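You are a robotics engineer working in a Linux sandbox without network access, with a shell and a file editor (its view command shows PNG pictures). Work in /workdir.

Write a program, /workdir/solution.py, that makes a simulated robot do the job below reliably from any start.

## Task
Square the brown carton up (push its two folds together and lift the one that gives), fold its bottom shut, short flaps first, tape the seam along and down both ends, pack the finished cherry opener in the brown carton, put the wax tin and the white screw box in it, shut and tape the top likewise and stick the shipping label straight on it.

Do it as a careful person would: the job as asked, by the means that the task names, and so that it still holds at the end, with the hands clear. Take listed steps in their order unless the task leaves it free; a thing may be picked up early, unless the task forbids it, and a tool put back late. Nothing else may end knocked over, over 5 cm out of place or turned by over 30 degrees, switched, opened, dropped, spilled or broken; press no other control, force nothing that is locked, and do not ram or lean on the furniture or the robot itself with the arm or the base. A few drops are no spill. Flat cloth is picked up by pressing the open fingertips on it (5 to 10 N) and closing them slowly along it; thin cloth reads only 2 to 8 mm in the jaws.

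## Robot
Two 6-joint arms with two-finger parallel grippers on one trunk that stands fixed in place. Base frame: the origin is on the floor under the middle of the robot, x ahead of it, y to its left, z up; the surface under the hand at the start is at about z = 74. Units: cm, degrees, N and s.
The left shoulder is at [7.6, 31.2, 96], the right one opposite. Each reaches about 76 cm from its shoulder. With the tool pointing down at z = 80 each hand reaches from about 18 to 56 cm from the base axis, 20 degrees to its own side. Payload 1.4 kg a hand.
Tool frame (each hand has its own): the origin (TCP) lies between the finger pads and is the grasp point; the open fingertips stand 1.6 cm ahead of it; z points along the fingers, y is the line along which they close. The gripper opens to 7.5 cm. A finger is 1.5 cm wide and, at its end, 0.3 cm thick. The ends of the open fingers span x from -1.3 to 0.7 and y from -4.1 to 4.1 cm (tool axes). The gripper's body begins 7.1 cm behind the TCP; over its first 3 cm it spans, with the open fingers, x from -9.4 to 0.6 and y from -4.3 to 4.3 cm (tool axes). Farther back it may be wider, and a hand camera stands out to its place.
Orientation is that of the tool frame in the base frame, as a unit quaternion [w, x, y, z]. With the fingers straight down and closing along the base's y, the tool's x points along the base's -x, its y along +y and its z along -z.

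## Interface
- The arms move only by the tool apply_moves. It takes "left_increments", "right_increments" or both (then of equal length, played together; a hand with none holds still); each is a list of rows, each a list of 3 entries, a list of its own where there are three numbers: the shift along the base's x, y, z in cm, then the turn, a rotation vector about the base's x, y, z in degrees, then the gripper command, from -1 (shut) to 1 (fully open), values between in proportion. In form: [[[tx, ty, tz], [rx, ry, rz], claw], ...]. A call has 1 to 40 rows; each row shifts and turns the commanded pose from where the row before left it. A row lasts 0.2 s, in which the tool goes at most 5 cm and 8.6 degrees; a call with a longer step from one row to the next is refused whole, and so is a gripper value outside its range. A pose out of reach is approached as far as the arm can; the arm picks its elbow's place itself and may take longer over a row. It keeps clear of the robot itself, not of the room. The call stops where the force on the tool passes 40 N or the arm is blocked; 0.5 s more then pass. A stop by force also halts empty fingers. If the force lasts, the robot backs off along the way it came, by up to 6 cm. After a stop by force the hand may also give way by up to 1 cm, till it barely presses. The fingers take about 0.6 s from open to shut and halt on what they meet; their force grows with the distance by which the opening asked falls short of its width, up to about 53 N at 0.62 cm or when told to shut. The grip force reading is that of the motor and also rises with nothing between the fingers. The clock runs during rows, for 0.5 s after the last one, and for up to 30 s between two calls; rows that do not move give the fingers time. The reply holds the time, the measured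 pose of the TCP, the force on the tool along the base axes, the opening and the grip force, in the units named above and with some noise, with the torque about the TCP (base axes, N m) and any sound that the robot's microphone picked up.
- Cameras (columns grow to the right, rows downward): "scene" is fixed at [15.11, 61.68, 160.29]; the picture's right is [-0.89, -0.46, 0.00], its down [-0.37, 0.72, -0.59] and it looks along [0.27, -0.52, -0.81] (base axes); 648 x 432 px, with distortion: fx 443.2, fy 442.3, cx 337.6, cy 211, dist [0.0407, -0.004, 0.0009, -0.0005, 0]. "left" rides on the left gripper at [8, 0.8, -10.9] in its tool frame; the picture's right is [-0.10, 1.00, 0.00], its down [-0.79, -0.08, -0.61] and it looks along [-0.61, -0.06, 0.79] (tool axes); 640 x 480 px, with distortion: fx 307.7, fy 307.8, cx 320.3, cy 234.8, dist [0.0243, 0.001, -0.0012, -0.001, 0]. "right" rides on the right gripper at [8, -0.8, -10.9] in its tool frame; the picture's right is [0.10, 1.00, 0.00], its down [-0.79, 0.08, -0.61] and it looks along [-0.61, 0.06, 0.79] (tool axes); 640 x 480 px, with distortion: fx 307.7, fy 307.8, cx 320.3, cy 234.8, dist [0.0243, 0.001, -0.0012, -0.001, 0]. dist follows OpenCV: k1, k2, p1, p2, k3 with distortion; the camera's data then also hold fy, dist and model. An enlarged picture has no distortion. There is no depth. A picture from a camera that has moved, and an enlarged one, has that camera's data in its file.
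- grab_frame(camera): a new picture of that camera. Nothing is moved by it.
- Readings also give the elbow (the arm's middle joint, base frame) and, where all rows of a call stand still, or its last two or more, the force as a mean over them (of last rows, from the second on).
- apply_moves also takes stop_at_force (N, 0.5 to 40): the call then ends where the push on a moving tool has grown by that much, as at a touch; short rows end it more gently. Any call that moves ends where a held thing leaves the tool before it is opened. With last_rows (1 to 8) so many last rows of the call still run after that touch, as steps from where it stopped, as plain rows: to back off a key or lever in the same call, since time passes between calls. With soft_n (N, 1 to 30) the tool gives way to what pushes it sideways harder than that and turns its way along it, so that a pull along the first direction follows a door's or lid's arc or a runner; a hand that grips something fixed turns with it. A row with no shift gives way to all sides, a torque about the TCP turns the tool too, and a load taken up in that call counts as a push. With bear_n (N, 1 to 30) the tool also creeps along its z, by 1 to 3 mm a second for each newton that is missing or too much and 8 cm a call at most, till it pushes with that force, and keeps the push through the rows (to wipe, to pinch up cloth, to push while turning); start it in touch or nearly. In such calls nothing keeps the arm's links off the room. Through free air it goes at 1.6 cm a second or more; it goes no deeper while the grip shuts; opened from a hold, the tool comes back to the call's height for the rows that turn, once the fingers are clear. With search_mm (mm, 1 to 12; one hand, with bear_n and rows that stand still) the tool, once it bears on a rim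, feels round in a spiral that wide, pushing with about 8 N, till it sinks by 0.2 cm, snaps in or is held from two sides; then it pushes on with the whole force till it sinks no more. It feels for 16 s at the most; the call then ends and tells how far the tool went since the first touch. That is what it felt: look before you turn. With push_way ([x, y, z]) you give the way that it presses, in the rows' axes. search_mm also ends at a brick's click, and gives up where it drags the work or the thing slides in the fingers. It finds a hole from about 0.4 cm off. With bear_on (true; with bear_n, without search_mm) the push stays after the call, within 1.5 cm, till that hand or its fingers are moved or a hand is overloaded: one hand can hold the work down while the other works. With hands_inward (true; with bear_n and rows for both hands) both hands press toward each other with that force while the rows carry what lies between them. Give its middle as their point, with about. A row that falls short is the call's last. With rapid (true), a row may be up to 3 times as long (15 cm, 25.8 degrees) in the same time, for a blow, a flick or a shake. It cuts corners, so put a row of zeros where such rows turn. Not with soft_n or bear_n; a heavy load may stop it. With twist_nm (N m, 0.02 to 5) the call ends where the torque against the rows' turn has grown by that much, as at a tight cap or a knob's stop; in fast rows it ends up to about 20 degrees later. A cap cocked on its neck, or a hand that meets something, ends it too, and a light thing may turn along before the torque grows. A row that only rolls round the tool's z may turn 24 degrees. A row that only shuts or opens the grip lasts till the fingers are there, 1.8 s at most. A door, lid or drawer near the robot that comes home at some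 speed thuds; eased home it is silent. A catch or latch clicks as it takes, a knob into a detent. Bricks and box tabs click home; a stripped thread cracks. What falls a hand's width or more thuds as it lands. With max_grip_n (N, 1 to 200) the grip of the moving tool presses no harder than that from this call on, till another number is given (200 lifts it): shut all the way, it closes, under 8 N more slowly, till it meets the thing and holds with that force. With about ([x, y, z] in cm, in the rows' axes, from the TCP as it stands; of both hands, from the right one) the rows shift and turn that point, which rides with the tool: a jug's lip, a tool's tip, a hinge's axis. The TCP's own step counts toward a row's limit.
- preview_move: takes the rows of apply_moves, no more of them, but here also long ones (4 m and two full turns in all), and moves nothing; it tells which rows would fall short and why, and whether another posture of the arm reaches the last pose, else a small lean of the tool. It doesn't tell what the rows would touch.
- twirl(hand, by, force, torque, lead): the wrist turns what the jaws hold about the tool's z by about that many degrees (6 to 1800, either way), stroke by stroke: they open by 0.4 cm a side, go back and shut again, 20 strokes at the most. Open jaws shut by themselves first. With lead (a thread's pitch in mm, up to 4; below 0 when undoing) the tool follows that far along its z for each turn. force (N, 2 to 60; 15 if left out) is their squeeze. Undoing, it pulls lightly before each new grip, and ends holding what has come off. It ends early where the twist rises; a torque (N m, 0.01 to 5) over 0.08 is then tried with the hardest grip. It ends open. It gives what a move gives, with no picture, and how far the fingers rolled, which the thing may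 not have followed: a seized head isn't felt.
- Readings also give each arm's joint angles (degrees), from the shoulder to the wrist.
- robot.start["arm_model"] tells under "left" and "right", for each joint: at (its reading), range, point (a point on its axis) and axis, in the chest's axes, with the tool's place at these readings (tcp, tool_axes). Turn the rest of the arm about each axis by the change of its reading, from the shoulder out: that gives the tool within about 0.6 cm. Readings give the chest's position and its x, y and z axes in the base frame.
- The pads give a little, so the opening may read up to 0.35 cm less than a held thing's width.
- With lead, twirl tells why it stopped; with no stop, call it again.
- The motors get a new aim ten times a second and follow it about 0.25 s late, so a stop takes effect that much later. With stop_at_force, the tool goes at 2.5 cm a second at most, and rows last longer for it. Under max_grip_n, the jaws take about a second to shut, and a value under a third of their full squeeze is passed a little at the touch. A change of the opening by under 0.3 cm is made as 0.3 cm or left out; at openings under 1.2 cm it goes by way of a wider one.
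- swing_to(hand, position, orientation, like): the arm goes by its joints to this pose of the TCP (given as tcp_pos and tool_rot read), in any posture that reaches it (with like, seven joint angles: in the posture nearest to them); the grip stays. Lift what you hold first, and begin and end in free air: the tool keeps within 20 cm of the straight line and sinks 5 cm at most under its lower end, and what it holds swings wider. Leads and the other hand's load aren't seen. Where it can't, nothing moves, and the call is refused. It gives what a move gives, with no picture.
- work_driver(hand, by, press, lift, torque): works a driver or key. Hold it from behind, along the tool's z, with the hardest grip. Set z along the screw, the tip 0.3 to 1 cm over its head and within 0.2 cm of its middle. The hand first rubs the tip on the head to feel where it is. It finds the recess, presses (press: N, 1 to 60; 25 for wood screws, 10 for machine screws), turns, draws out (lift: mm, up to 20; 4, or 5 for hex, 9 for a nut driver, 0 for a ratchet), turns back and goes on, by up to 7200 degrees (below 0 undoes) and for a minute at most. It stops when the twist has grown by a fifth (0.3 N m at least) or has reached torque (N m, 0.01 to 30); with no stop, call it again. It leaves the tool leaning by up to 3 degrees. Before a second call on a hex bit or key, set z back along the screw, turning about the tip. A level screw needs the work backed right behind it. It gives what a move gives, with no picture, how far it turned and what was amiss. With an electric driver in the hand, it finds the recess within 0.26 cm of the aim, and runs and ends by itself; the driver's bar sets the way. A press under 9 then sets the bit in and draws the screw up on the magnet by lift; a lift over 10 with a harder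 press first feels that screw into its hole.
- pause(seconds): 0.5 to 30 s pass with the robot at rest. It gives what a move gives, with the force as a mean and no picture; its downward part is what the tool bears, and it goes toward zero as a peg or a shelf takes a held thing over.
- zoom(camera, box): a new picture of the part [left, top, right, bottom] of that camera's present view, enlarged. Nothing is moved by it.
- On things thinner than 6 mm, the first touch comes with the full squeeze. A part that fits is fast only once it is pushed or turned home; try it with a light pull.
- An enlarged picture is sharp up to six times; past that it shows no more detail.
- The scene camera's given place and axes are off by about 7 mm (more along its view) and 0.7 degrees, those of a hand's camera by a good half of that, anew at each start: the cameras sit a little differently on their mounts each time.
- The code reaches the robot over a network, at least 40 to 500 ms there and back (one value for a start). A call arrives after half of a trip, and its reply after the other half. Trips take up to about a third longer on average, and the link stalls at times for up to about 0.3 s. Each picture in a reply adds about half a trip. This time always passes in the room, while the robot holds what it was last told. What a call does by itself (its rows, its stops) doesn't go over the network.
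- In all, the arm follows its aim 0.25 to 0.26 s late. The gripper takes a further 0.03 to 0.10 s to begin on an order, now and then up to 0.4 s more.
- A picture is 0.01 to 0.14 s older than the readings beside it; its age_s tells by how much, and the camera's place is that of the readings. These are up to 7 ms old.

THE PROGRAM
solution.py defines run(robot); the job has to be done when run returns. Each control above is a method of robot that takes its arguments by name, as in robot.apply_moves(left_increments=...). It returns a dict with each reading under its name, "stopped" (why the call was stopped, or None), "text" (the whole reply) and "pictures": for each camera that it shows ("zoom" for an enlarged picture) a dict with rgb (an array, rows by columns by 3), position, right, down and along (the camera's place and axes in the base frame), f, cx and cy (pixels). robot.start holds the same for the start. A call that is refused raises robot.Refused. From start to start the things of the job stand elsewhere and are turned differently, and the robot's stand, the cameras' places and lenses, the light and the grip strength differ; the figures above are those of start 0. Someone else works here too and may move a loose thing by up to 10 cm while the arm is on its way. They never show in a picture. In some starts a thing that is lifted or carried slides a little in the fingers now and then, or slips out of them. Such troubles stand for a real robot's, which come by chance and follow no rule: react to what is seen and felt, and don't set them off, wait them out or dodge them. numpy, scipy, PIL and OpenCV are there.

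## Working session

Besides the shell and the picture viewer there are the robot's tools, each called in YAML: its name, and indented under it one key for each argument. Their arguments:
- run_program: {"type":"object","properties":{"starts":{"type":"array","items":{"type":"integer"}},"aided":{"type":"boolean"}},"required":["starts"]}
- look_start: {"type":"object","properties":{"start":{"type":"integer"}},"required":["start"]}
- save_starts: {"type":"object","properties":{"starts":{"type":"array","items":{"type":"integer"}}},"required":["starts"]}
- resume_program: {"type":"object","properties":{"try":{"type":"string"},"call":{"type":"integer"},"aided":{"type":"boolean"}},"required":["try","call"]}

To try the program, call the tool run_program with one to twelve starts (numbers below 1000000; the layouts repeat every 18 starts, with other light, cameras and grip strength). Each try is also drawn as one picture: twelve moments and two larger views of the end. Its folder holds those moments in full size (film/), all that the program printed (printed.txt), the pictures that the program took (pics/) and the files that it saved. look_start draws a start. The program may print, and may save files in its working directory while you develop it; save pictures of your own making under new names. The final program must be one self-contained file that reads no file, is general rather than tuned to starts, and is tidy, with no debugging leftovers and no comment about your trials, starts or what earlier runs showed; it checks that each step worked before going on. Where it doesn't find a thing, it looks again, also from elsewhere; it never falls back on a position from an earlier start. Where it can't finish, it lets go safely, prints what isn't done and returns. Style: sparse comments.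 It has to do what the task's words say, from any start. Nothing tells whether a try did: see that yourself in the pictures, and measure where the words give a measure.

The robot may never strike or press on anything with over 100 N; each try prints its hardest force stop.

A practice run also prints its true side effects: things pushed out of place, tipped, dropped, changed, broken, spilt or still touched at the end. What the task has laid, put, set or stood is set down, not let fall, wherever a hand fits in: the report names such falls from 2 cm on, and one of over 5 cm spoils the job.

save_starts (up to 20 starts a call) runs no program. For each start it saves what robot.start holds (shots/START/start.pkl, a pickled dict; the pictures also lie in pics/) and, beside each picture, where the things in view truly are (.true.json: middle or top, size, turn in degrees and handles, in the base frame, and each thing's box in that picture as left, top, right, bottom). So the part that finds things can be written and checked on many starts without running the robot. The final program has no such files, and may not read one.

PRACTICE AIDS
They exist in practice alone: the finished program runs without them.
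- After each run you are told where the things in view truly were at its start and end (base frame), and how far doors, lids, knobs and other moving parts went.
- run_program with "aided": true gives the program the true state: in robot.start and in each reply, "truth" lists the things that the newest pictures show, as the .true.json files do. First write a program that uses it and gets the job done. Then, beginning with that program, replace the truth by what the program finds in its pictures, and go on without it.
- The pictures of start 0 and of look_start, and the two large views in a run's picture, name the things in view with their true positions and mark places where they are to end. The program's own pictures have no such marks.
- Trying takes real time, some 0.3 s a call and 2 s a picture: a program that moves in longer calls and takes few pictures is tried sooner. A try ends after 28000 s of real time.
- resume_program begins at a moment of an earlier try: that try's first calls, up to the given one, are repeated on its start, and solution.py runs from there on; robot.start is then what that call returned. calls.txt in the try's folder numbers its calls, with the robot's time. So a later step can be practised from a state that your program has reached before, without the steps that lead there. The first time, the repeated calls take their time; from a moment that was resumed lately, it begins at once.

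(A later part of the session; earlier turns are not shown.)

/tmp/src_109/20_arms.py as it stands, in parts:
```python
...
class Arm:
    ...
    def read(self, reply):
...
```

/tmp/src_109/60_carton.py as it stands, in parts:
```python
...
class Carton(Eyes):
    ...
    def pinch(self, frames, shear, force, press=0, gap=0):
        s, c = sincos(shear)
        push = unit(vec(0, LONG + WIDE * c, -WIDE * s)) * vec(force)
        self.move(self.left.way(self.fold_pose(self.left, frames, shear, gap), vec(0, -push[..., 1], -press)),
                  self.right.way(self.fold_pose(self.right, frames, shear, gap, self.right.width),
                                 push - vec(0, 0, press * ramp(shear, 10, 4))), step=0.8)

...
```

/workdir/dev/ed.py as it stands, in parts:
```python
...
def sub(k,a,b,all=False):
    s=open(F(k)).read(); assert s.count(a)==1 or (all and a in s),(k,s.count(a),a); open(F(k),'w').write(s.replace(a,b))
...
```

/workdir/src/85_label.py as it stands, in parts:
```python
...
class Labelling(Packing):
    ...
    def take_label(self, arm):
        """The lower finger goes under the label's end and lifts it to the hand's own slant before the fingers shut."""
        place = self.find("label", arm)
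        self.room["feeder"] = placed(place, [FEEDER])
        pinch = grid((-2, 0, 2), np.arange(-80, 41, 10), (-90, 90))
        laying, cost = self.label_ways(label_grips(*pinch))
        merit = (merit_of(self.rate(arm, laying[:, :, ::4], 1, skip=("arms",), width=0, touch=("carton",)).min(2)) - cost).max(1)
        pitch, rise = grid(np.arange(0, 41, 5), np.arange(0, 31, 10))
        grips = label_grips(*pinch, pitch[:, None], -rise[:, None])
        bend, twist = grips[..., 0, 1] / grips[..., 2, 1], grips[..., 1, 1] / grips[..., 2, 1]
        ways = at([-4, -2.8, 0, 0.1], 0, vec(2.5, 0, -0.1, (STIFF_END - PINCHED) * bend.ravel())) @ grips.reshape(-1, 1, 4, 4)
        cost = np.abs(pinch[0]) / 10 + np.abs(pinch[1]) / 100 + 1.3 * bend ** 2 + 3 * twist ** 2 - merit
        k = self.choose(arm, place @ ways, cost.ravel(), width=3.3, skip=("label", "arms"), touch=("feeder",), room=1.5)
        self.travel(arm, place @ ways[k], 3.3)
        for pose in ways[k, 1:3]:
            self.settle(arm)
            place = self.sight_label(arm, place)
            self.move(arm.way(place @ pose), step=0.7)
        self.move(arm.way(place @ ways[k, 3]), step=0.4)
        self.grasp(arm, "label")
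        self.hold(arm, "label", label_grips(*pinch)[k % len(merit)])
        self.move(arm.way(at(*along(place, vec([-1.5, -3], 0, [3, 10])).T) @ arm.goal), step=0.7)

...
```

```bash
cd /workdir; cat src/70_hands.py src/75_tape.py
```

```text
# ---------------------------------------------------------------- carrying

ROLL_BALLS = vec(*sincos(np.arange(0, 360, 60)), 0, 0) * 3.2 + (-10.6, 5.95, GUN_RISE, 2.9)
GUN_BALLS = np.vstack([(0, 0, 1.4, 1.4), (0, 0, 4.4, 1.4), (-3, 2.5, GUN_RISE, 2.9), vec([-18, -21, -24, -28], HANDLE_Y, GUN_RISE, 1.7), ROLL_BALLS])
OPENER_BALLS = np.vstack([vec(*(OPENER_SIDE * (1, s) - 0.95 * unit(OPENER_SIDE ** 3 * (1, 8 * s))).T, 0.95, 0.95) for s in (1, 0, -1)])

# For each thing: the widths where it is held, the grip, its weight, the centre of that, and balls that cover it.
Heft = namedtuple("Heft", "widths grip weight centre balls")
HEFTS = {
    "gun": Heft([2.2, 3.7], 200, 4.0, vec(-12, 4.5, 2.6), GUN_BALLS),
    "opener": Heft([3.7], 200, 3.5, vec(-3, 0, 1.2), OPENER_BALLS),
    "tin": Heft([5.0], 20, 0.4, EZ, vec(*sincos(np.arange(0, 360, 60)), 0, 0) * 1.5 + (0, 0, 1.1, 1.1)),
    "label": Heft([0, 0.8], 200, 0, LABEL_RISE * EZ, vec(*grid((-2, 1.5, 4.7), (-2.8, 2.8)), LABEL_RISE, 1)),
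    "box": Heft([4.0, 6.4], 15, 0.3, EZ, vec(*grid((-1.8, 0, 1.8), (-1, 1)), 1, 1)),
}
APPROACH, REACH_IN = at(z=[-6, 0]), at(z=[-7, 0])


class Hands(Carton):
    """Picks things up, hands them over and sets them down."""

    def grasp(self, arm, name):
        heft = HEFTS[name]
        self.settle(arm)
        self.grip(arm, 0, heft.grip)
        if not heft.widths[0] - 0.6 < arm.opening < heft.widths[-1] + 0.6:
            raise Trouble(f"the {name} is not between the fingers")

    def hold(self, arm, name, grip):
        arm.load = Load(name, inv(grip), *HEFTS[name][2:])
        self.room.pop(name, None)

    def lose(self, arm):
        """Note the spot under the hand as the first to search."""
        name, arm.load = arm.load.name, None
        if name != "label":
            self.place[name] = at(*(pos(arm.pose) - self.middle(name))[:2]) @ self.place[name]

    def take(self, reply, may_droop=False):
        super().take(reply, may_droop)
        for arm in self.arms:
            if self.has_lost(arm):
                raise Slipped(f"the {arm.load.name} slipped")

    @staticmethod
    def has_lost(arm):
        return arm.load and arm.opening < HEFTS[arm.load.name].widths[0] - 0.8

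    def rate_grips(self, arm, name, poses, width=OPEN):
        ways = poses[..., None, :, :] @ APPROACH
        return merit_of(self.rate(arm, ways, 1.5, skip=("arms", name), width=width, touch=("top",)).min(-1))

    def pick(self, arm, name, grips, cost, width):
        """Take a thing by the best of some grips, which are poses in its frame."""
        steady = False
        for tries in range(5):
            ways = (self.place[name] @ grips)[:, None] @ APPROACH
            near = (norm(pos(ways[:, 0] - arm.goal), axis=1) < 2) & (norm(rotvec(ways[:, 0] @ inv(arm.goal)), axis=1) < 12)
            k = self.choose(arm, ways, cost - 0.3 * near, width=width, skip=("arms",), touch=("top", name), room=1.5)
            if tries and near[k]:
                break
            self.travel(arm, ways[k], width)
            last = self.middle(name)
            if not self.locate(name, [self.snap(arm)], last, 18) and not steady:
                self.find(name, arm)
                steady = norm(self.middle(name) - last) < 1.5
        else:
            raise Trouble(f"the {name} does not keep its place")
        self.move(arm.way(ways[k, 1] @ at(z=[-6, -3.5])))
        self.settle(arm)
        self.move(arm.way(ways[k, 1]), step=1)
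        self.grasp(arm, name)
        self.hold(arm, name, grips[k])
        x, y = grid((0, -2.5, 2.5), (0, -2.5, 2.5))
        lifts = at(x[:, None], y[:, None], [1.2, 4]) @ arm.goal
        self.move(arm.way(lifts[self.best(arm, lifts, np.hypot(x, y) / 3, skip=("arms",), touch=("top",), room=1.5)[1]]), step=0.7)

    def let_go(self, arm, width):
        name, pose = arm.load.name, arm.pose @ arm.load.pose
        arm.load = None
        self.move(arm.way(arm.goal), step=0.5)
        arm.relax()
        self.grip(arm, width)
        self.note(name, on_table((*pos(pose)[:2], yaw(pose))))

    def put(self, arm, places, cost=0):
        """Set the load down on the table, at the best of some places."""
        ways = at(z=[4, 1, -0.2]) @ places[:, None] @ inv(arm.load.pose)
        way = ways[self.choose(arm, ways, cost, skip=("arms",), touch=("top",), room=1.5)]
        self.travel(arm, way)
        self.settle(arm)
        self.move(arm.way(way), step=0.7)
        self.let_go(arm, min(arm.opening + 2.5, OPEN))
        self.move(arm.way(arm.goal @ APPROACH[0]))
        arm.idle = True

    def see_load(self, arm, views):
        """Measure how the load lies in the hand; it may have slid and swung in the fingers."""
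        load, hand = arm.load, arm.pose
        for view in views:
            self.orient(view, show_load=True)
        parts = KINDS[load.name].looks
        if load.name == "gun":
            from_above = all((inv(hand @ load.pose) @ view.pose)[2, 3] > 12 for view in views)
            parts = {blue: [HANDLE] + [HUB] * from_above, orange: [ROLL, LEADER, ROLLER]}

        def pose(x):
            return at(*x[:3]) @ turn(x[3:]) @ guess

        def model(x):
            return {colour: placed(hand @ pose(x), solids) for colour, solids in parts.items()}

        best = 0.33
        for slide, swing in sorted(vec(*grid(np.arange(-9, 10, 3), (0, -15, 15, -35, 35))), key=lambda by: norm(by / (1, 6))):
            guess = ry(swing) @ load.pose @ at(slide)
            if best < 0.45 and (not slide or distance(pos(inv(guess)), KINDS[load.name].bulk[0]) < 2):
                x, match = fit(views, model, np.zeros(6), (1, 0.5, 0.7, 1.5, 6, 2), (40, 24, 14, 8, 5, 4))
                match -= 0.1 * bool(slide or swing)
                if match > best:
                    best, arm.load = match, load._replace(pose=pose(x))
        if arm.load is load:
            raise Slipped(f"the {load.name} was not seen in the hand")

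    def meeting(self, giver, grip, places):
        """The best of some places for the other hand to take the load by a grip: its merit, the grip and the place."""
        taker = self.other(giver)
        self.hold(taker, giver.load.name, grip)
        ways = [(arm, places[:, None] @ inv(arm.load.pose) @ REACH_IN) for arm in self.arms]
        rating = np.min([self.rate(arm, way, 4, skip=("arms",)) for arm, way in ways], (0, 2))
        good = np.argsort(rating)[-200:]
        postures = [(arm, arm.solve(way[good, 1])[0]) for arm, way in ways]
        (left, radii), (right, _) = (arm.balls(q, 6) for arm, q in postures)
        apart = [ball_gap(a[:, :FOREARM_END], radii[:FOREARM_END], b, radii) / 3 for a, b in ((left, right), (right, left))]
        merit = np.min([rating[good], *apart], 0) - sum(norm(q - arm.q, axis=1) for arm, q in postures) / 2000
        taker.load = None
        return merit.max(), grip, places[good[merit.argmax()]]

    def hand_over(self, giver, places, grips):
        taker, name = self.other(giver), giver.load.name
        _, grip, place = max((self.meeting(giver, grip, places) for grip in grips), key=lambda option: option[0])
        self.travel(giver, place @ inv(giver.load.pose))
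        self.travel(taker, place @ grip @ REACH_IN[0], 6)
        self.see_load(giver, [self.snap(taker)])
        self.move(taker.way(giver.pose @ giver.load.pose @ grip @ REACH_IN), step=1.5)
        self.grasp(taker, name)
        if min(abs(taker.opening - width) for width in HEFTS[name].widths) > 0.45:
            raise Trouble("the fingers shut on those of the other hand")
        self.hold(taker, name, grip)
        giver.load = None
        self.move(giver.way(giver.goal), taker.way(taker.goal), step=0.7, batch=3)
        self.grip(giver, 6)
        self.move(giver.way(giver.goal @ REACH_IN[0]), step=1.5)
        giver.idle = True


# ---------------------------------------------------------------- taping

def handle_grips(x, side, tilt=0, spin=0):
    return at(x, HANDLE_Y, GUN_RISE) @ rx(side) @ ry(tilt) @ rz(spin)


def within_reach(side, poses):
    q, spare = joints(side, poses)
    return (np.minimum(q - JOINT_LOW, JOINT_HIGH - q).min(-1) > 14) & (spare > 2)


def room_between(left, right):
    """The gap between the two hands as they hold the handle by these grips and open; none if their wrists cannot do it."""
    (left, right), wide, shut = np.broadcast_arrays(left, right), hand_balls(6), hand_balls(2.2)
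    gap = np.min([ball_gap(apply(left, one[:, :3]), one[:, 3], apply(right, other[:, :3]), other[:, 3])
                  for one, other in ((wide, shut), (shut, wide), (shut, shut))], 0)
    heading, dip, roll = grid(np.arange(-120, 31, 25), np.arange(40, 166, 25), np.arange(0, 360, 30))
    hands = at(27, 0, 112) @ rz(heading) @ ry(dip) @ rz(roll)
    across = (inv(left) @ right)[gap > 0.5]
    gap[gap > 0.5] *= np.any([within_reach(-1, hand @ across) for hand in hands[within_reach(1, hands)]], 0)
    return gap


@cache
def passing_grips():
    """Grips for handing the gun over; and for each hand, how many passes lead from them to a usual one."""
    grips, hand = handle_grips(*grid((-18.8, -22.5, -26.6), np.arange(0, 360, 90), (0, 40, 90), (0, 180))), hand_balls(6)
    grips = grips[ball_gap(apply(grips, hand[:, :3]), hand[:, 3], ROLL_BALLS[:, :3], ROLL_BALLS[:, 3]) > 1]
    grips = np.array([*GUN_GRIPS.values(), *grips[(grips[:, 0, 2] < 0.9) | (grips[:, 0, 3] < -26)]])
    fits, passes = room_between(grips[:, None], grips) > 1.1, np.full((2, len(grips)), 9)
    passes[[1, 0, 1], [0, 1, 2]] = 0
    for _ in range(3):
        passes = np.minimum(passes, np.where([fits, fits.T], passes[::-1, None] + 1, 9).min(2))
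    return grips, passes


# The gun goes from the table to the right hand, to the left hand, and the other way round to the right hand again.
ON_TABLE, LIFTED, FOR_LEFT, FOR_RIGHT, AWRY = range(5)
GUN_GRIPS = {LIFTED: at(z=-0.6) @ handle_grips(-22, 180, 0, 180), FOR_LEFT: handle_grips(-26.6, 0), FOR_RIGHT: handle_grips(-18.8, 180)}

# Stations of one strip, up an end wall and along the seam: outward from the middle, and upward from the hinges.
STRIP = np.vstack([vec(LONG / 2 + BOARD, [-5.3, -3.1, -0.9]), vec([11.6, 8.9, 6.2, 3.5, 0.8, -2], BOARD / 2)])
ON_WALL, HELD_BY_TAPE = 3, 6
ROLLER_RADIUS, ROLLER_FORCE = 1.2, 5.5
HANGING = ry(90) @ at(z=-GUN_RISE)


class Tape(Hands):
    """Tapes a seam in two overlapping strips: each hand does its own end, while the other holds the flaps down."""

    def __init__(self, robot):
        super().__init__(robot)
        self.gun_home, self.gun_in_use, self.bare = HERE, False, {}

    @property
    def gun_stage(self):
        for stage, arm in zip(GUN_GRIPS, (self.right, self.left, self.right)):
            if arm.load and norm(pos(arm.load.pose @ GUN_GRIPS[stage])) < 3 and norm(rotvec(arm.load.pose @ GUN_GRIPS[stage])) < 45:
                return stage
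        return AWRY if self.left.load or self.right.load else ON_TABLE

    @staticmethod
    def lifting_grips():
        """Grips from above, leaning as far as the roll lets the fingers, and what each costs."""
        ahead, up, tilt = grid((0, 0.5, 1, 1.5, 2), (0, 0.5, 1, 1.4), np.arange(0, 25, 3))
        grips, hand = at(ahead, 0, up) @ GUN_GRIPS[LIFTED] @ ry(tilt), hand_balls(4.8)
        clear = (distance(apply(grips, hand[:, :3]), ROLL) - hand[:, 3]).min(1) > 0
        return grips[clear], (np.abs(ahead - 0.5) / 20 + up / 3 + tilt / 60)[clear]

    def next_grips(self, giver, grips):
        """The grips that the other hand may take the gun by, and what each costs after each of the giver's."""
        others, passes = passing_grips()
        return others, passes[int(giver is self.left)] + 6 * np.maximum(1.1 - room_between(*(grips[..., None, :, :], others)[::giver.side]), 0)

    def lift_gun(self):
        """With the right hand in the usual way if that can be done, else with either hand in a way that lets it pass the gun on."""
        x, side, askew, tilt, spin = grid((-21, -22.5, -24), np.arange(0, 360, 90), (0, -12, 12), np.arange(-30, 41, 10), (0, 180))
        odd, cost = handle_grips(x, side + askew, tilt, spin) @ at(z=-0.3), 2.5 + np.abs(askew) / 30 + np.abs(tilt) / 80 - (x + 22.5) / 8

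        def merit(option):
            arm, grips, cost, width = option
            return (self.rate_grips(arm, "gun", self.place["gun"] @ grips, width) - cost).max()

        options = [(self.right, *self.lifting_grips(), 4.8)]
        if merit(options[0]) < -2:
            options += [(arm, odd, cost + self.next_grips(arm, odd)[1].min(1) / 2, 5.8) for arm in self.arms]
        arm, *how = max(options, key=merit)
        self.pick(arm, "gun", *how)

    def gun_places(self):
        """Where the gun may be put back, and what each place costs."""
        x, y, spin = grid((0, 1, 2), (-1, 0, 1, 3), (0, -12, 12))
        return at(x, y) @ self.gun_home @ at(*GUN_MIDDLE) @ rz(spin) @ at(*-GUN_MIDDLE), norm(vec(x, y, spin / 5), axis=1) / 5

    def grip_for(self, stage):
        """The grip for a stage; the right hand's first one must let it lay the gun back."""
        if stage != LIFTED:
            return GUN_GRIPS[stage]
        (grips, cost), (places, far) = self.lifting_grips(), self.gun_places()
        return grips[np.argmax((self.rate_grips(self.right, "gun", places @ grips[:, None], 4.8) - far).max(1) - cost)]

    def bring_gun(self, stage):
        for _ in range(9):
            if self.gun_stage == stage:
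                return
            giver, then = self.left if self.left.load else self.right, self.gun_stage + np.sign(stage - self.gun_stage)
            if self.gun_stage == ON_TABLE:
                self.lift_gun()
            elif self.gun_stage == AWRY:
                grips, cost = self.next_grips(giver, inv(giver.load.pose))
                dip = 55 if inv(giver.load.pose)[0, 3] < -28 else -15  # held by its very end, the gun must hang
                self.hand_over(giver, self.meeting_places((18, -10, 104, 0, dip, 0), (36, 10, 124, 360, 90, 360)), grips[cost < cost.min() + 0.5])
            elif then == ON_TABLE:
                self.put(giver, *self.gun_places())
            else:
                self.hand_over(giver, self.meeting_places((14, 0, 110, -8, -15, 90), (30, 6, 124, 24, 95, 90)), [self.grip_for(then)])
        raise Trouble("the tape gun could not be brought into the right grip")

    def meeting_places(self, low, high):
        x, y, z, swing, pitch, roll = self.random.uniform(low, high, (4000, 6)).T
        return at(x, y, z) @ rz(swing) @ ry(pitch) @ rx(roll) @ inv(handle_grips(-23, 0))

    def hold(self, arm, name, grip):
        if name == "gun" and not self.gun_in_use:
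            self.gun_home, self.gun_in_use = self.place[name] if self.gun_astray() else self.gun_home, True
        super().hold(arm, name, grip)

    def gun_astray(self):
        moved = inv(self.gun_home) @ self.place["gun"]
        return norm(apply(moved, GUN_MIDDLE) - GUN_MIDDLE) > 4.3 or norm(rotvec(moved)) > 24

    def see_tape(self):
        """Note which stations of the two strips are no more orange than the card beside them."""
        ends = [self.look(arm, apply(self.mouth, vec([-7, 7, 0, 0], arm.side * vec(15, 15, 15, -3), [0, 0, -7, 0])), (24, 36),
                          vec(-0.1, arm.side, 0.9), 25, ("carton",)) for arm in self.arms]
        views = self.see_carton(LONG_FLAPS, glances=ends)
        for arm, end in zip(self.arms, ends):
            points = apply(self.mouth, vec(np.c_[[-1, 1, -5, 5]], arm.side * STRIP[:, 0], np.maximum(STRIP[:, 1], -4.8)))
            votes = 0
            for view in views:
                tone, seen = shown([view], lambda red, yellow, bright: red + yellow, points)
                seen[:, :ON_WALL] *= view is end
                votes += (seen[:2] * seen[2:] * np.clip(tone[:2] - tone[2:] - 0.12, -0.12, 0.3)).sum(0)
            self.bare[arm.name] = (votes < 0) | (self.state[LONG_FLAPS].min() < 75)

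    def make_room_to_tape(self):
        spots = np.c_[self.state[:3], grid(np.arange(31, 43), np.arange(-4, 7, 2), (0, 5))]
        moved = on_table(spots) @ inv(on_table(self.state))
        merit = np.minimum(self.gap(apply(moved, edge_points(self.room["carton"]))) / 2, self.footing(spots.T) / 1.5).clip(max=1)
        for arm, stage in zip(self.arms, (FOR_LEFT, FOR_RIGHT)):
            way = self.gun_poses(arm, 0, *STRIP.T, np.arange(len(STRIP)) < ON_WALL, 1) @ GUN_GRIPS[stage]
            way = np.concatenate([way, at(z=11) @ way[-1:], at(z=-3) @ way[::3]])
            merit = np.minimum(merit, self.rate(arm, moved[:, None] @ way, skip=("arms", "carton")).min(1))
        for k in np.argsort(norm(spots.T - (*WORK_SPOT, 0), axis=1) / 50 - merit):
            if merit[0] > min(merit[k] - 0.2, 0.6):
                return
            if self.plan_carry(self.state[:3], spots[:, k], self.turns)[0] > 0.2:
                return self.carry(spots[:, k], self.turns)

    def tape_seam(self):
        if self.gun_stage == ON_TABLE:
            if "gun" not in self.room:
                self.find("gun", self.right)
            self.see_tape()
            self.make_room_to_tape()
        for arm, stage in zip(self.arms, (FOR_LEFT, FOR_RIGHT)):
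            if self.bare[arm.name][:-1].any():
                self.bring_gun(stage)
                self.lay_strip(arm)
        self.lay_gun_back()
        self.see_tape()
        if any(bare[:-1].any() for bare in self.bare.values()):
            raise Trouble("the seam is not taped all along")

    def lay_gun_back(self):
        if self.gun_in_use and self.gun_astray():
            self.bring_gun(FOR_LEFT)
        self.bring_gun(ON_TABLE)
        self.find("gun", self.right)
        self.gun_in_use = self.gun_in_use and self.gun_astray()

    def tidy_gun(self):
        if self.gun_in_use and self.gun_stage == ON_TABLE:
            self.find("gun", self.right)
        if self.gun_in_use:
            self.lay_gun_back()
        if self.gun_in_use:
            raise Trouble("the tape gun is not back in its place")

    def gun_poses(self, arm, aside, out, up, on_wall, gap):
        """The gun with its roller over points of the carton; on_wall is 1 on the end wall and 0 on top."""
        spots = vec(aside, out, up) + vec(0, on_wall, np.logical_not(on_wall)) * (vec(gap) + ROLLER_RADIUS)
        tilt = np.where(on_wall, -4, 10 - 3 * np.asarray(gap))
        return self.mouth @ at(spots[..., 0]) @ rz(90 - 90 * arm.side) @ at(0, *spots.T[1:]) @ rx(tilt) @ HANGING

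    def roller_way(self, arm, aside, out, up, on_wall, gap=0, force=0, drag=0):
        push = along(self.mouth, -vec(0, arm.side * np.maximum(on_wall, drag), np.logical_not(on_wall)) * vec(force))
        return arm.way(self.gun_poses(arm, aside, out, up, on_wall, gap) @ inv(arm.load.pose), push, apply(arm.load.pose, GUN_RISE * EZ))

    def holder_poses(self, arm, out, up):
        return self.mouth @ at(0, arm.side * np.asarray(out), up) @ lean(arm, 90, 38)

    def rips(self, *ways):
        """Follow ways with the roller; whether tape was heard to come off the roll."""
        self.heard = ""
        for way in ways:
            self.move(way, step=0.7)
        return "rip" in self.heard

    def lay_strip(self, arm):
        holder, bare = self.other(arm), self.bare[arm.name]
        self.travel(arm, self.gun_poses(arm, 0, 18, 4, 1, 0) @ inv(arm.load.pose))
        self.see_carton(LONG_FLAPS)
        roll = corners(placed(arm.pose @ arm.load.pose, [ROLL]))
        self.see_load(arm, [self.look(holder, roll, (22, 36), vec(x * arm.side, holder.side, 0.3), 20, ("carton",)) for x in (0.15, 0.7)])
        if self.gun_stage == AWRY:
            raise Slipped("the tape gun has slid in the hand")
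        self.travel(holder, self.holder_poses(holder, 4, 8), 6.2)
        self.settle(holder)
        self.move(holder.way(self.holder_poses(holder, 4, [4, 2, 0.3]), np.outer([1, 8, 16], -EZ)), step=0.8)

        aside = 0
        self.move(self.roller_way(arm, aside, STRIP[0, 0], [3, STRIP[0, 1]], 1, 1.5))
        self.settle(arm)
        for k, station in enumerate(STRIP):
            on_wall = int(k < ON_WALL)
            first = station if k == 0 else vec(14, station[1]) if k == ON_WALL else STRIP[k - 1]
            if k == ON_WALL:
                self.move(self.roller_way(arm, aside, [STRIP[0, 0]] * 2 + [14], [-0.5, 2.4, 0], [1, 1, 0], [0, 0.2, 1.2]), step=0.7)
                self.settle(arm)
            if k == HELD_BY_TAPE:
                self.move(holder.way(self.holder_poses(holder, [4, 19], [4, 5])))
                self.note_carton(FLAPS, 90)
            land = [self.roller_way(arm, aside, *first, on_wall, 0, [0, ROLLER_FORCE])] * (k in (0, ON_WALL))
            if not self.rips(*land, self.roller_way(arm, aside, *station, on_wall, 0, ROLLER_FORCE, 0.1)) and bare[k]:
                aside = self.seek_seam(arm, aside, first, station, on_wall)
            bare[k] = False
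        self.bare[holder.name][-2:] = False
        self.move(self.roller_way(arm, aside, *STRIP[-1], 0, [0, 11]), step=1.2)
        holder.idle = True

    def seek_seam(self, arm, aside, first, last, on_wall):
        """Roll a stretch again, farther and farther to each side, till the tape takes."""
        stretch = np.array([last, last, first, first, first, last]).T
        for offset in aside + vec(1, -1, 2, -2) * (-1 if aside > 0 else 1):
            if self.rips(self.roller_way(arm, offset, *stretch, on_wall, vec(0, 1, 1, 0, 0, 0), vec(0, 0, 0, 0, 1, 1) * (ROLLER_FORCE + 1))):
                return offset
        return aside
```

```bash
cd /workdir; cat src/80_pack.py; cat dev/hooks.py; cat dev/x.py; cat dev/dg
```

```text
# ---------------------------------------------------------------- packing

FLOOR = 2 * BOARD
RESTS = at([2.1, 8.1, -8.7], 0, 1.9)  # flat places on the opener, clear of where the short flaps swing
BETWEEN_NUTS = 5.6  # the opening that fits between the opener's bracket and its thumb nuts
FAR_OUT = 62
HEIGHTS = vec(26, 22, 19, 16, 12, 8, 4, 1.5)


def grips_on(name):
    """Grips in a thing's frame, with the hand leaning toward its camera, and what each costs."""
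    if name == "opener":
        spin, tilt = grid((0, 180), (0, -12, -24))
        return at(-3.5, 0, 3.6) @ rz(spin) @ ry(180 - tilt), np.abs(tilt) ** 0.5 / 5
    spin, askew, tilt, short = grid(np.arange(0, 360, 90), np.arange(-42, 43, 7), (0, 10, 20, 30, 40, 48, 54), (0, 1, 2))
    cost = (tilt / 80) ** 2 + (short * 2 if name == "tin" else short / 4 + (askew / 35) ** 2 + spin % 180 / 600)
    return at(z=1.8 + 0.5 * ramp(tilt, 45, 54)) @ rz(spin + askew) @ at(-short) @ ry(180 - tilt), cost


class Packing(Tape):
    """Lowers the opener to the carton's floor, and sets the small things on it."""

    def way_in(self, arm, name, grip):
        """The best way from above the flaps down to a free place, and its rating. High up, the hand leans toward its shoulder."""
        spots, askew = [FLOOR * EZ], vec(0)
        if name != "opener":
            spots, askew = pos(self.packed["opener"] @ RESTS), vec(0, -10, 10)
        if "tin" in self.packed:
            tin = pos(self.packed["tin"])
            spots = [p for p in spots if norm(p - tin) > 5.3] + [tin + TIN_HIGH * EZ] * int(abs(tin[1]) < 5.5)
        places = on_table(self.state) @ np.concatenate([at(*p) @ rz(askew - 90 * arm.side - yaw(grip)) for p in spots])
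        how = dict(room=1, skip=("arms", name), touch=("top",))
        cost = np.repeat(np.abs(spots) @ (0, 0.07, 0.4), len(askew))
        below, k = self.best(arm, at(z=HEIGHTS[-2:]) @ places[:, None] @ grip, cost, **how)
        pitch, slant, level = (a[:, None] for a in grid(np.arange(0, 25, 6), np.arange(0, 31, 6), (2, 6, 10)))
        share, middle = ramp(HEIGHTS, level, HEIGHTS[0]), at(*pos(places[k]))
        ways = at(0, 0.5 * arm.side * (HEIGHTS > 10), HEIGHTS) @ middle @ rx(-arm.side * slant * share) @ ry(-pitch * share) @ inv(middle) @ places[k] @ grip
        above, k = self.best(arm, ways[:, :-2], (pitch + slant)[:, 0] / 300, **how)
        return above if name == "opener" else min(above, below + 0.5), ways[k]

    def plan_packing(self, name):
        """How well a thing can be packed from where it lies, by which hand, and what each grip then costs."""
        grips, cost = grips_on(name)
        kinds = np.round(grips[:, 2, 2] + (grips[:, 1, 1] if name == "opener" else 0), 3)
        plans = []
        for arm in self.arms:
            inward = np.zeros(len(grips))
            for kind in set(kinds):
                grip = grips[kinds == kind][cost[kinds == kind].argmin()]
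                arm.load = Load(name, inv(grip), *HEFTS[name][2:])
                inward[kinds == kind] = self.way_in(arm, name, grip)[0]
                arm.load = None
            total = cost + np.clip(0.6 - inward, 0, 1)
            plans.append(((self.rate_grips(arm, name, self.place[name] @ grips) - total).max(), arm, total))
        return max(plans, key=lambda plan: plan[0])

    def draw_near(self, arm, name):
        """Drag a small thing that lies too far out for the jaws, by the fingertips on its top."""
        (s, c), pull = sincos(np.arange(-40, 41, 10)[:, None]), vec(0, 0, 4, 8, 8)
        tracks = at(-c * pull, s * pull) @ self.place[name]
        track = tracks[np.argmax(self.gap(apply(tracks, corners(KINDS[name].bulk)), (name,)).clip(max=5).sum(1) + 4 * c[:, 0])]
        askew, tilt, roll, aside = grid(np.arange(-42, 43, 7), np.arange(40, 71, 5), np.arange(-100, 101, 20), (-1, 0, 1))
        hands = at(-0.7, aside, TIN_HIGH + 0.3) @ rz(askew) @ ry(180 - tilt) @ rz(roll) @ BY_TIP
        ways = at(z=[3, 0, 0, 0, 3]) @ at(*pos(track).T) @ hands[:, None]
        way = ways[self.choose(arm, ways, np.abs(aside) / 4, width=0, skip=("arms",), touch=(name,), room=1.5)]
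        self.travel(arm, way, 0)
        self.settle(arm)
        self.move(arm.way(way, np.outer([0, 4, 4, 4, 0], -EZ)), step=0.7)
        self.find(name, arm)

    def take_up(self, name):
        """Pick a thing up for packing; one that lies awkwardly is first set down in a handier place."""
        spot, grips = pos(self.find(name, self.left)), grips_on(name)[0]
        if min(distance(spot, solid) for solid in self.room["carton"]) < 11 and self.plan_packing(name)[0] < -0.5:
            self.see_carton()
            self.slide_carton(self.best_spot(self.state[:2] + 5 * unit(self.state[:2] - spot[:2]), self.turns), 1)
        for tries in range(3):
            merit, arm, cost = self.plan_packing(name)
            if self.place[name][0, 3] > FAR_OUT and self.rate_grips(arm, name, self.place[name] @ grips).max() < -1:
                self.draw_near(arm, name)
                merit, arm, cost = self.plan_packing(name)
            self.pick(arm, name, grips, cost, BETWEEN_NUTS if name == "opener" else OPEN)
            if merit > 0.25 or tries == 2:
                return arm
            x, y, spin = grid(np.arange(-15, 13, 3), np.arange(-12, 13, 3), (0, -25, 25))
            places, good = at(x, y) @ self.place[name] @ rz(spin), np.argsort(cost)[:60]
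            merits = (self.rate_grips(arm, name, places[:, None] @ grips[good]) - cost[good]).max(1)
            tight = np.maximum(3 - self.gap(apply(places, corners(KINDS[name].bulk)), ()), 0)
            self.put(arm, places, tight + norm(vec(x, y, spin / 5), axis=1) / 80 - merits)

    def pack(self, name):
        arm = next((arm for arm in self.arms if arm.load), None)
        if not arm:
            if name not in self.room and self.see_inside(name):
                return
            if name == "opener":
                self.see_carton()
                self.centre_carton()
            arm = self.take_up(name)
        self.lower_in(arm, name)
        if not self.see_inside(name):
            raise Trouble(f"the {name} is not in the carton")

    def lower_in(self, arm, name):
        self.see_carton()
        if name == "opener":
            self.see_load(arm, [self.snap(arm)])
        rating, way = self.way_in(arm, name, inv(arm.load.pose))
        if rating < -0.5 - self.daring:
            raise Trouble(f"the {name} does not go in as it is held")
        self.travel(arm, way)
        for poses in np.split(way, [2, 4]):
            self.settle(arm)
            self.move(arm.way(poses), step=1)
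            if (arm.pose - arm.goal)[2, 3] > 1.2:
                self.move(arm.way(way[way[:, 2, 3] > arm.goal[2, 3]][::-1]))
                raise Trouble(f"the {name} caught on the carton")
        self.settle(arm)
        self.shift(arm, -HEIGHTS[-1] * EZ, step=1)
        self.let_go(arm, min(arm.opening + 2, OPEN))
        del self.room[name]
        self.move(arm.way(way[::-1]))

    def see_inside(self, name):
        """Whether a patch of the thing's colour shows in the carton; its place there is noted."""
        floor, spots = on_table(self.state), vec(*np.meshgrid(np.arange(-7.5, 8, 0.5), np.arange(-14, 14.5, 0.5)), FLOOR + 3)
        colour, views = {"opener": cherry, "tin": lemon_or_glare, "box": white_or_blue}[name], []
        free = name == "opener" or distance(spots, placed(self.packed["opener"], [BRACKET])[0]) > 0.3
        for arm in self.arms:
            views.append(self.look(arm, apply(floor, spots[::56, ::30].reshape(-1, 3)), (30, 42), EZ, 14, ("carton",)))
            share = cv2.blur(shown(views, colour, apply(floor, spots))[0] * free, (7, 7), borderType=cv2.BORDER_CONSTANT)
            if share.max() > 0.6:
                lengthwise = at(z=FLOOR) @ rz(90 * np.sign(yaw(self.place[name])))
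                self.packed[name] = lengthwise if name == "opener" else at(*spots[share > share.max() - 0.1].mean(0) - 1.1 * EZ)
                self.note_carton()
                return True
        return False


# ======================= development hooks =======================
import pickle, io, time, base64, zlib, traceback, sys, os
cv2.setNumThreads(1)
np.set_printoptions(precision=1,suppress=True,linewidth=250)
class DEV: calls=0; resume=None; truth={}; job=None; log=None; t=0; stop=None; verbose=False; offline=False; start=None; t0=time.process_time()
def say(*a): print(' '.join(' '.join(str(round(float(x),2)) if isinstance(x,(float,np.floating)) else str(x) for x in a).split()).replace('[ ','['),flush=True)
def freeze(job):
    G=globals()
    class P(pickle.Pickler):
        def persistent_id(s,o):
            if o is job.robot: return 'robot'
            n=getattr(o,'__name__',None) if callable(o) else None
            if n and G.get(n) is o: return n
    f=io.BytesIO(); P(f).dump(job); return f.getvalue()
def thaw(data,robot):
    class U(pickle.Unpickler):
        def persistent_load(s,n): return robot if n=='robot' else globals()[n]
    job=U(io.BytesIO(data)).load(); keep=Eyes.__init__; Eyes.__init__=lambda s,r: None
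    job.__dict__={**Job(robot).__dict__,**job.__dict__}; Eyes.__init__=keep
    if job.gun_home is None: job.gun_home=HERE
    job.__dict__.setdefault('failures',0)
    return job
class Proxy:
    def __init__(s,robot): s.r=robot; s.start=robot.start; s.Refused=robot.Refused; s.note('start',{},robot.start)
    def note(s,name,kw,rep):
        DEV.t=rep.get('t',DEV.t)
        if rep.get('truth') and rep.get('pictures'): DEV.truth.update({t['name']:dict(t,call=DEV.calls) for t in rep['truth']})
        if DEV.offline: return
        if DEV.log is None: DEV.log=open('rec.pkl','wb')
        r=dict(rep); r['pictures']={n:{k:v for k,v in p.items() if k!='rgb' or name=='start'} for n,p in (rep.get('pictures') or {}).items()}
        pickle.dump((DEV.calls,name,r),DEV.log); DEV.log.flush()
    def __getattr__(s,name):
        f=getattr(s.r,name)
        def g(**kw):
            rep=f(**kw); DEV.calls+=1; s.note(name,kw,rep); return rep
        return g
_take=Motion.take
def take(self,reply,*a):
    if 'sent' in reply:
        for b,s in zip(self.arms,reply["sent"]): b.sent=s
    if not DEV.offline: pickle.dump((DEV.calls,'sent',[a.sent for a in self.arms]),DEV.log)
    h=reply.get('heard')
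    if a and a[0] and 'blocked' in (reply['stopped'] or ''): say(f'#{DEV.calls} droop',reply['stopped'].split('(')[1][0])
    elif reply['stopped'] or (h and str(h)!='rip') or 'out of reach' in reply['text']:
        say(f'#{DEV.calls}',(reply['stopped'] or '')[:70],h or '','REACH' if 'out of reach' in reply['text'] else '','<'.join(f'{f.name}' for f in traceback.extract_stack()[-3:-7:-1]))
    _take(self,reply,*a)
    if DEV.verbose: say(f'#{DEV.calls}',*[x for a in self.arms for x in (a.name[0],apply(a.pose,a.point),'e',apply(a.pose,a.point)-apply(a.goal,a.point),'F',a.felt().round(0),a.opening)],h or '')
Motion.take=take
_attempt=Job.attempt
def checkpoint(self,k):
    if not DEV.offline: pickle.dump((k,DEV.calls,freeze(self)),open(f'step{k:02d}.pkl','wb'))
_work,_steps=Job.work,Job.steps
def work(self,first=0):
    DEV.k=first; Job.steps=lambda s: _steps(s)[first:]
    try: _work(self)
    finally: Job.steps=_steps
if 'first' not in _work.__code__.co_varnames: Job.work=work
def attempt(self,*a):
    k,step=a if len(a)==2 else (DEV.k,a[0]); DEV.k=k+1
    checkpoint(self,k)
    if DEV.stop is not None and k>=DEV.stop: say('halt at',k,f'#{DEV.calls} t{DEV.t:.0f} cpu{time.process_time()-DEV.t0:.0f}'); raise SystemExit
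    say(f'== {k} {_steps(self)[k][0]} #{DEV.calls} t{DEV.t:.0f} cpu{time.process_time()-DEV.t0:.0f}')
    _attempt(self,*(k,step)[Job.work is work:])
    if k==len(_steps(self))-1: checkpoint(self,k+1); say(f'== end #{DEV.calls} t{DEV.t:.0f} cpu{time.process_time()-DEV.t0:.0f}')
Job.attempt=attempt
def run(robot):
    try:
        if DEV.resume:
            k,DEV.calls,data=DEV.resume; DEV.job=job=thaw(data,Proxy(robot))
        else: k=0; DEV.job=job=Job(Proxy(robot))
        if DEV.start: k=DEV.start(job,k)
        if k is not None: job.work(k)
    except SystemExit: pass
    except Exception: print(traceback.format_exc()[-1500:])
    if not DEV.offline: print(' '*2500)
once(11)
#!/usr/bin/env python3
"""dg [run]: anomalies only"""
import sys,glob,re,os
r=int(sys.argv[1]) if len(sys.argv)>1 else int(sorted(os.listdir('/workdir/runs'))[-1][:3])
for d in sorted(glob.glob(f'/workdir/runs/{r:03d}_*'),key=lambda d:int(re.findall(r'start(\d+)',d)[0])):
    print('---',d[14:]); step=''; droops=[]
    for l in open(d+'/printed.txt'):
        l=l.strip(); keep=True
        if not l: continue
        if ' droop ' in l: droops.append(l.replace(' droop ','')); continue
        if l.startswith('==') and 'end' not in l[:7]: step=l.split()[1]; continue
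        num=lambda p:[float(x) for x in re.search(p+r' \[([^\]]*)\]',l).group(1).split()] if re.search(p+r' \[([^\]]*)\]',l) else [0,0,0]
        if ' see k' in l:
            m,n=re.search(r' m([\d.]+)/(\d+)',l).groups(); d_,e=num(' d'),num(r'\| e'); keep=float(m)<.76 or max(map(abs,d_[:2]))>4.5 or abs(d_[2])>9 or max(map(abs,e[:2]))>1.3 or abs(e[2])>3
        elif ' confirm' in l: keep=False
        elif ' load ' in l: keep=float(re.search(r' m([\d.]+)',l).group(1))<.55 or max(map(abs,num(r'\]')))>8 or max(map(abs,num(' e')))>1.5
        elif ' strip ' in l: keep=l.split()[-1].count('.')>3
        elif ' tape ' in l: keep=l.count('_') not in(0,18)
        elif ' locate ' in l: keep='False' in l or (',' in l and max(abs(float(x)) for x in l.split()[-1].split(',')[:2])>1.3)
        elif ' picked ' in l: keep=False
        elif ' packed ' in l: keep='tilt' in l and 'tilt 0' not in l
        elif l.startswith('found'): keep=any(abs(float(x))>2 for x in re.findall(r'(-?\d+\.\d),',l))
        elif re.match(r'#\d+ ((rip|snap),? )+send',l): keep=False
        elif '!! stopped' in l: l=re.sub(r'stopped in.*one ','',l)
        if keep: print(step,l[:170])
    if droops: print('droops',*droops)
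```

```bash
cd /workdir; ls; cat dev/t8.py; cat dev/both; cat dev/py
```

```text
dev
old
pics
runs
shots
solution.py
src
start0
exec(open('/workdir/dev/mock.py').read())
@wrap(Job,'grasp')
def _(go,s,a,n):
    e=inv(s.place['label'])@a.goal; LOG.append(f'z {ints(e[:3,2]*100)} bend {np.degrees(np.arctan(e[0,1]/e[2,1])):.0f} twist {np.degrees(np.arctan(e[1,1]/e[2,1])):.0f} tip {apply(e,TIP)}'); go()
@wrap(Job,'choose')
def _(go,s,*a,**k): LOG.append(f'r{s.best(*a,**k)[0]:.2f}'); return go()
def f(j):
    for a in j.arms: a.base=at(-.7); a.idle=True
    j.turns=-1; j.sealed=True; j.state[3:]=90; j.note_carton(slice(3),j.best_spot(vec(41,2),j.turns))
    for n in('opener','tin','box'): del j.room[n]
    j.stick_label()
WARN=0;trial(f,KS)
#!/bin/bash
cd /workdir; dev/py $1 0 1 2 3 4 5 6 7 8 > /tmp/o1 2>&1 & dev/py $1 9 10 11 12 13 14 15 16 17 > /tmp/o2 2>&1; wait; cat /tmp/o1 /tmp/o2
#!/bin/bash
PYTHONPATH=$PYTHONPATH:/workdir/dev OMP_NUM_THREADS=1 OPENBLAS_NUM_THREADS=1 exec python3 "$@"
```

```bash
cd /workdir; grep -n "" runs/109_start216/printed.txt | sed -n '/== 13/,$p' | cut -c1-220 | head -50
```

```text
102:== 13 stick the label on #698 t1570 cpu50
103:#702 see k-1 [41.3 5.8 -0.1] 90 90 90 90 90 d [0. 0.2 0.1] m1.00/1
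104:#704 locate label 68 -44 -18
105:#708 !! the label is not where it was sight_label<take_label<stick_label
106:#715 see k-1 [41.2 5.8 -0.2] 90 90 90 90 90 d [-0.1 -0. -0. ] m0.98/1
107:#717 locate label 68 -45 -18
108:#720 !! the label is not where it was sight_label<take_label<stick_label
109:#727 see k-1 [41.1 5.7 -0.1] 90 90 90 90 90 d [-0.1 -0.1 0.1] m0.98/1
110:#729 locate label 68 -45 -19
111:#732 sight [-0. 0. 0.] -0.0 m0.32
112:#735 sight [-0.1 -0.1 -0.2] 0.0 m0.40
113:#743 load r [0. 0.3 0.1] [0. -0.2 -0.5] m1.03
114:#765 label True m1.00
115:== 14 put the tape gun back #765 t1705 cpu55
116:== end #765 t1705 cpu55
117:                                                                                                                                                                                                                        
```

```bash
cd /workdir; time dev/both dev/t8.py
```

```text
0 r1.00 z 76 -64 -9 bend 4 twist -3 tip [-4.  -0.   7.6] | 88s cpu1
1 r1.00 z 81 -34 -48 bend 29 twist -4 tip [-4.   2.   8.6] | 91s cpu1
2 r1.00 z 85 -17 -49 bend 30 twist -2 tip [-4.  -0.   8.6] | 89s cpu1
3 r0.48 z 50 -69 -52 bend 27 twist -21 tip [-4.   0.   8.5] r1.00 | 88s cpu1
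4 r1.00 z 74 -49 -45 bend 29 twist -6 tip [-4.  -0.   8.6] | 88s cpu1
5 r0.73 z 85 15 -50 bend 30 twist 6 tip [-4.   0.   8.6] r1.00 | 89s cpu1
6 r0.99 z 81 -34 -48 bend 29 twist -4 tip [-4.   2.   8.6] r1.00 | 88s cpu1
7 r1.00 z 74 -49 -45 bend 29 twist -6 tip [-4.  -0.   8.6] | 91s cpu1
8 r0.95 z 85 -17 -49 bend 30 twist 0 tip [-4.   0.   8.7] r1.00 | 91s cpu1
9 r1.00 z 82 0 -57 bend 35 twist 0 tip [-4.   2.   8.9] | 88s cpu1
10 r0.98 z 81 -17 -57 bend 35 twist -1 tip [-4.   0.   8.9] r1.00 | 87s cpu1
11 r0.95 z 87 0 -50 bend 30 twist 0 tip [-4.   0.   8.7] r1.00 | 86s cpu1
12 r1.00 z 74 -49 -45 bend 29 twist -6 tip [-4.  -0.   8.6] | 90s cpu1
13 r1.00 z 74 -49 -45 bend 29 twist -6 tip [-4.  -0.   8.6] | 88s cpu1
14 r0.82 z 81 -34 -48 bend 29 twist -4 tip [-4.   2.   8.6] r1.00 | 87s cpu1
15 r0.20 z 65 -60 -46 bend 26 twist -14 tip [-4.  -2.   8.5] r1.00 | 87s cpu1
16 r0.95 z 65 -63 -42 bend 28 twist -7 tip [-4.  -0.   8.5] r1.00 | 87s cpu1
17 r1.00 z 74 -49 -45 bend 29 twist -6 tip [-4.  -0.   8.6] | 87s cpu1
real	0m11.702s
user	0m22.539s
sys	0m0.465s
```

```bash
cd /workdir; cat dev/ed.py; python3 - <<'E'
exec(open('/workdir/dev/ed.py').read())
sub('85','''        cost = np.abs(pinch[0]) / 10 + np.abs(pinch[1]) / 100 + 1.3 * bend ** 2 + 3 * twist ** 2 - merit
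''','''        edge_on = grips[..., 2, 2] > -0.3  # from a level hand the camera cannot make the label out
        cost = np.abs(pinch[0]) / 10 + np.abs(pinch[1]) / 100 + 1.3 * bend ** 2 + 3 * twist ** 2 + edge_on - merit
''')
E
dev/py dev/t8.py 0 18 36 15
```

```text
import glob
def F(k): return glob.glob(f'/workdir/src/{k}_*.py')[0] if isinstance(k,int) else '/workdir/dev/'+k
def sub(k,a,b,all=False):
    s=open(F(k)).read(); assert s.count(a)==1 or (all and a in s),(k,s.count(a),a); open(F(k),'w').write(s.replace(a,b))
def redef(k,name,text):
    """replace a def (method or function) by name"""
    import re
    s=open(F(k)).read(); m=re.search(r'^( *)def '+name+r'\(.*\n(?:(?:\1 +.*)?\n)*',s,re.M); assert m,name
    old=m.group(0); tail=old[len(old.rstrip('\n')):]
    open(F(k),'w').write(s[:m.start()]+(text.strip('\n')+tail if text else '')+s[m.end():])
0 r1.00 z 76 -64 -9 bend 4 twist -3 tip [-4.  -0.   7.6] | 88s cpu1Traceback (most recent call last):
  File "<stdin>", line 2, in <module>
  File "<string>", line 4, in sub
FileNotFoundError: [Errno 2] No such file or directory: '/workdir/dev/85'
Traceback (most recent call last):
  File "/workdir/dev/t8.py", line 12, in <module>
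    WARN=0;trial(f,KS)
           ~~~~~^^^^^^
  File "<string>", line 68, in trial
  File "<string>", line 27, in mock
  File "<string>", line 20, in world
  File "<string>", line 19, in F
KeyError: 'blue tape gun'
```

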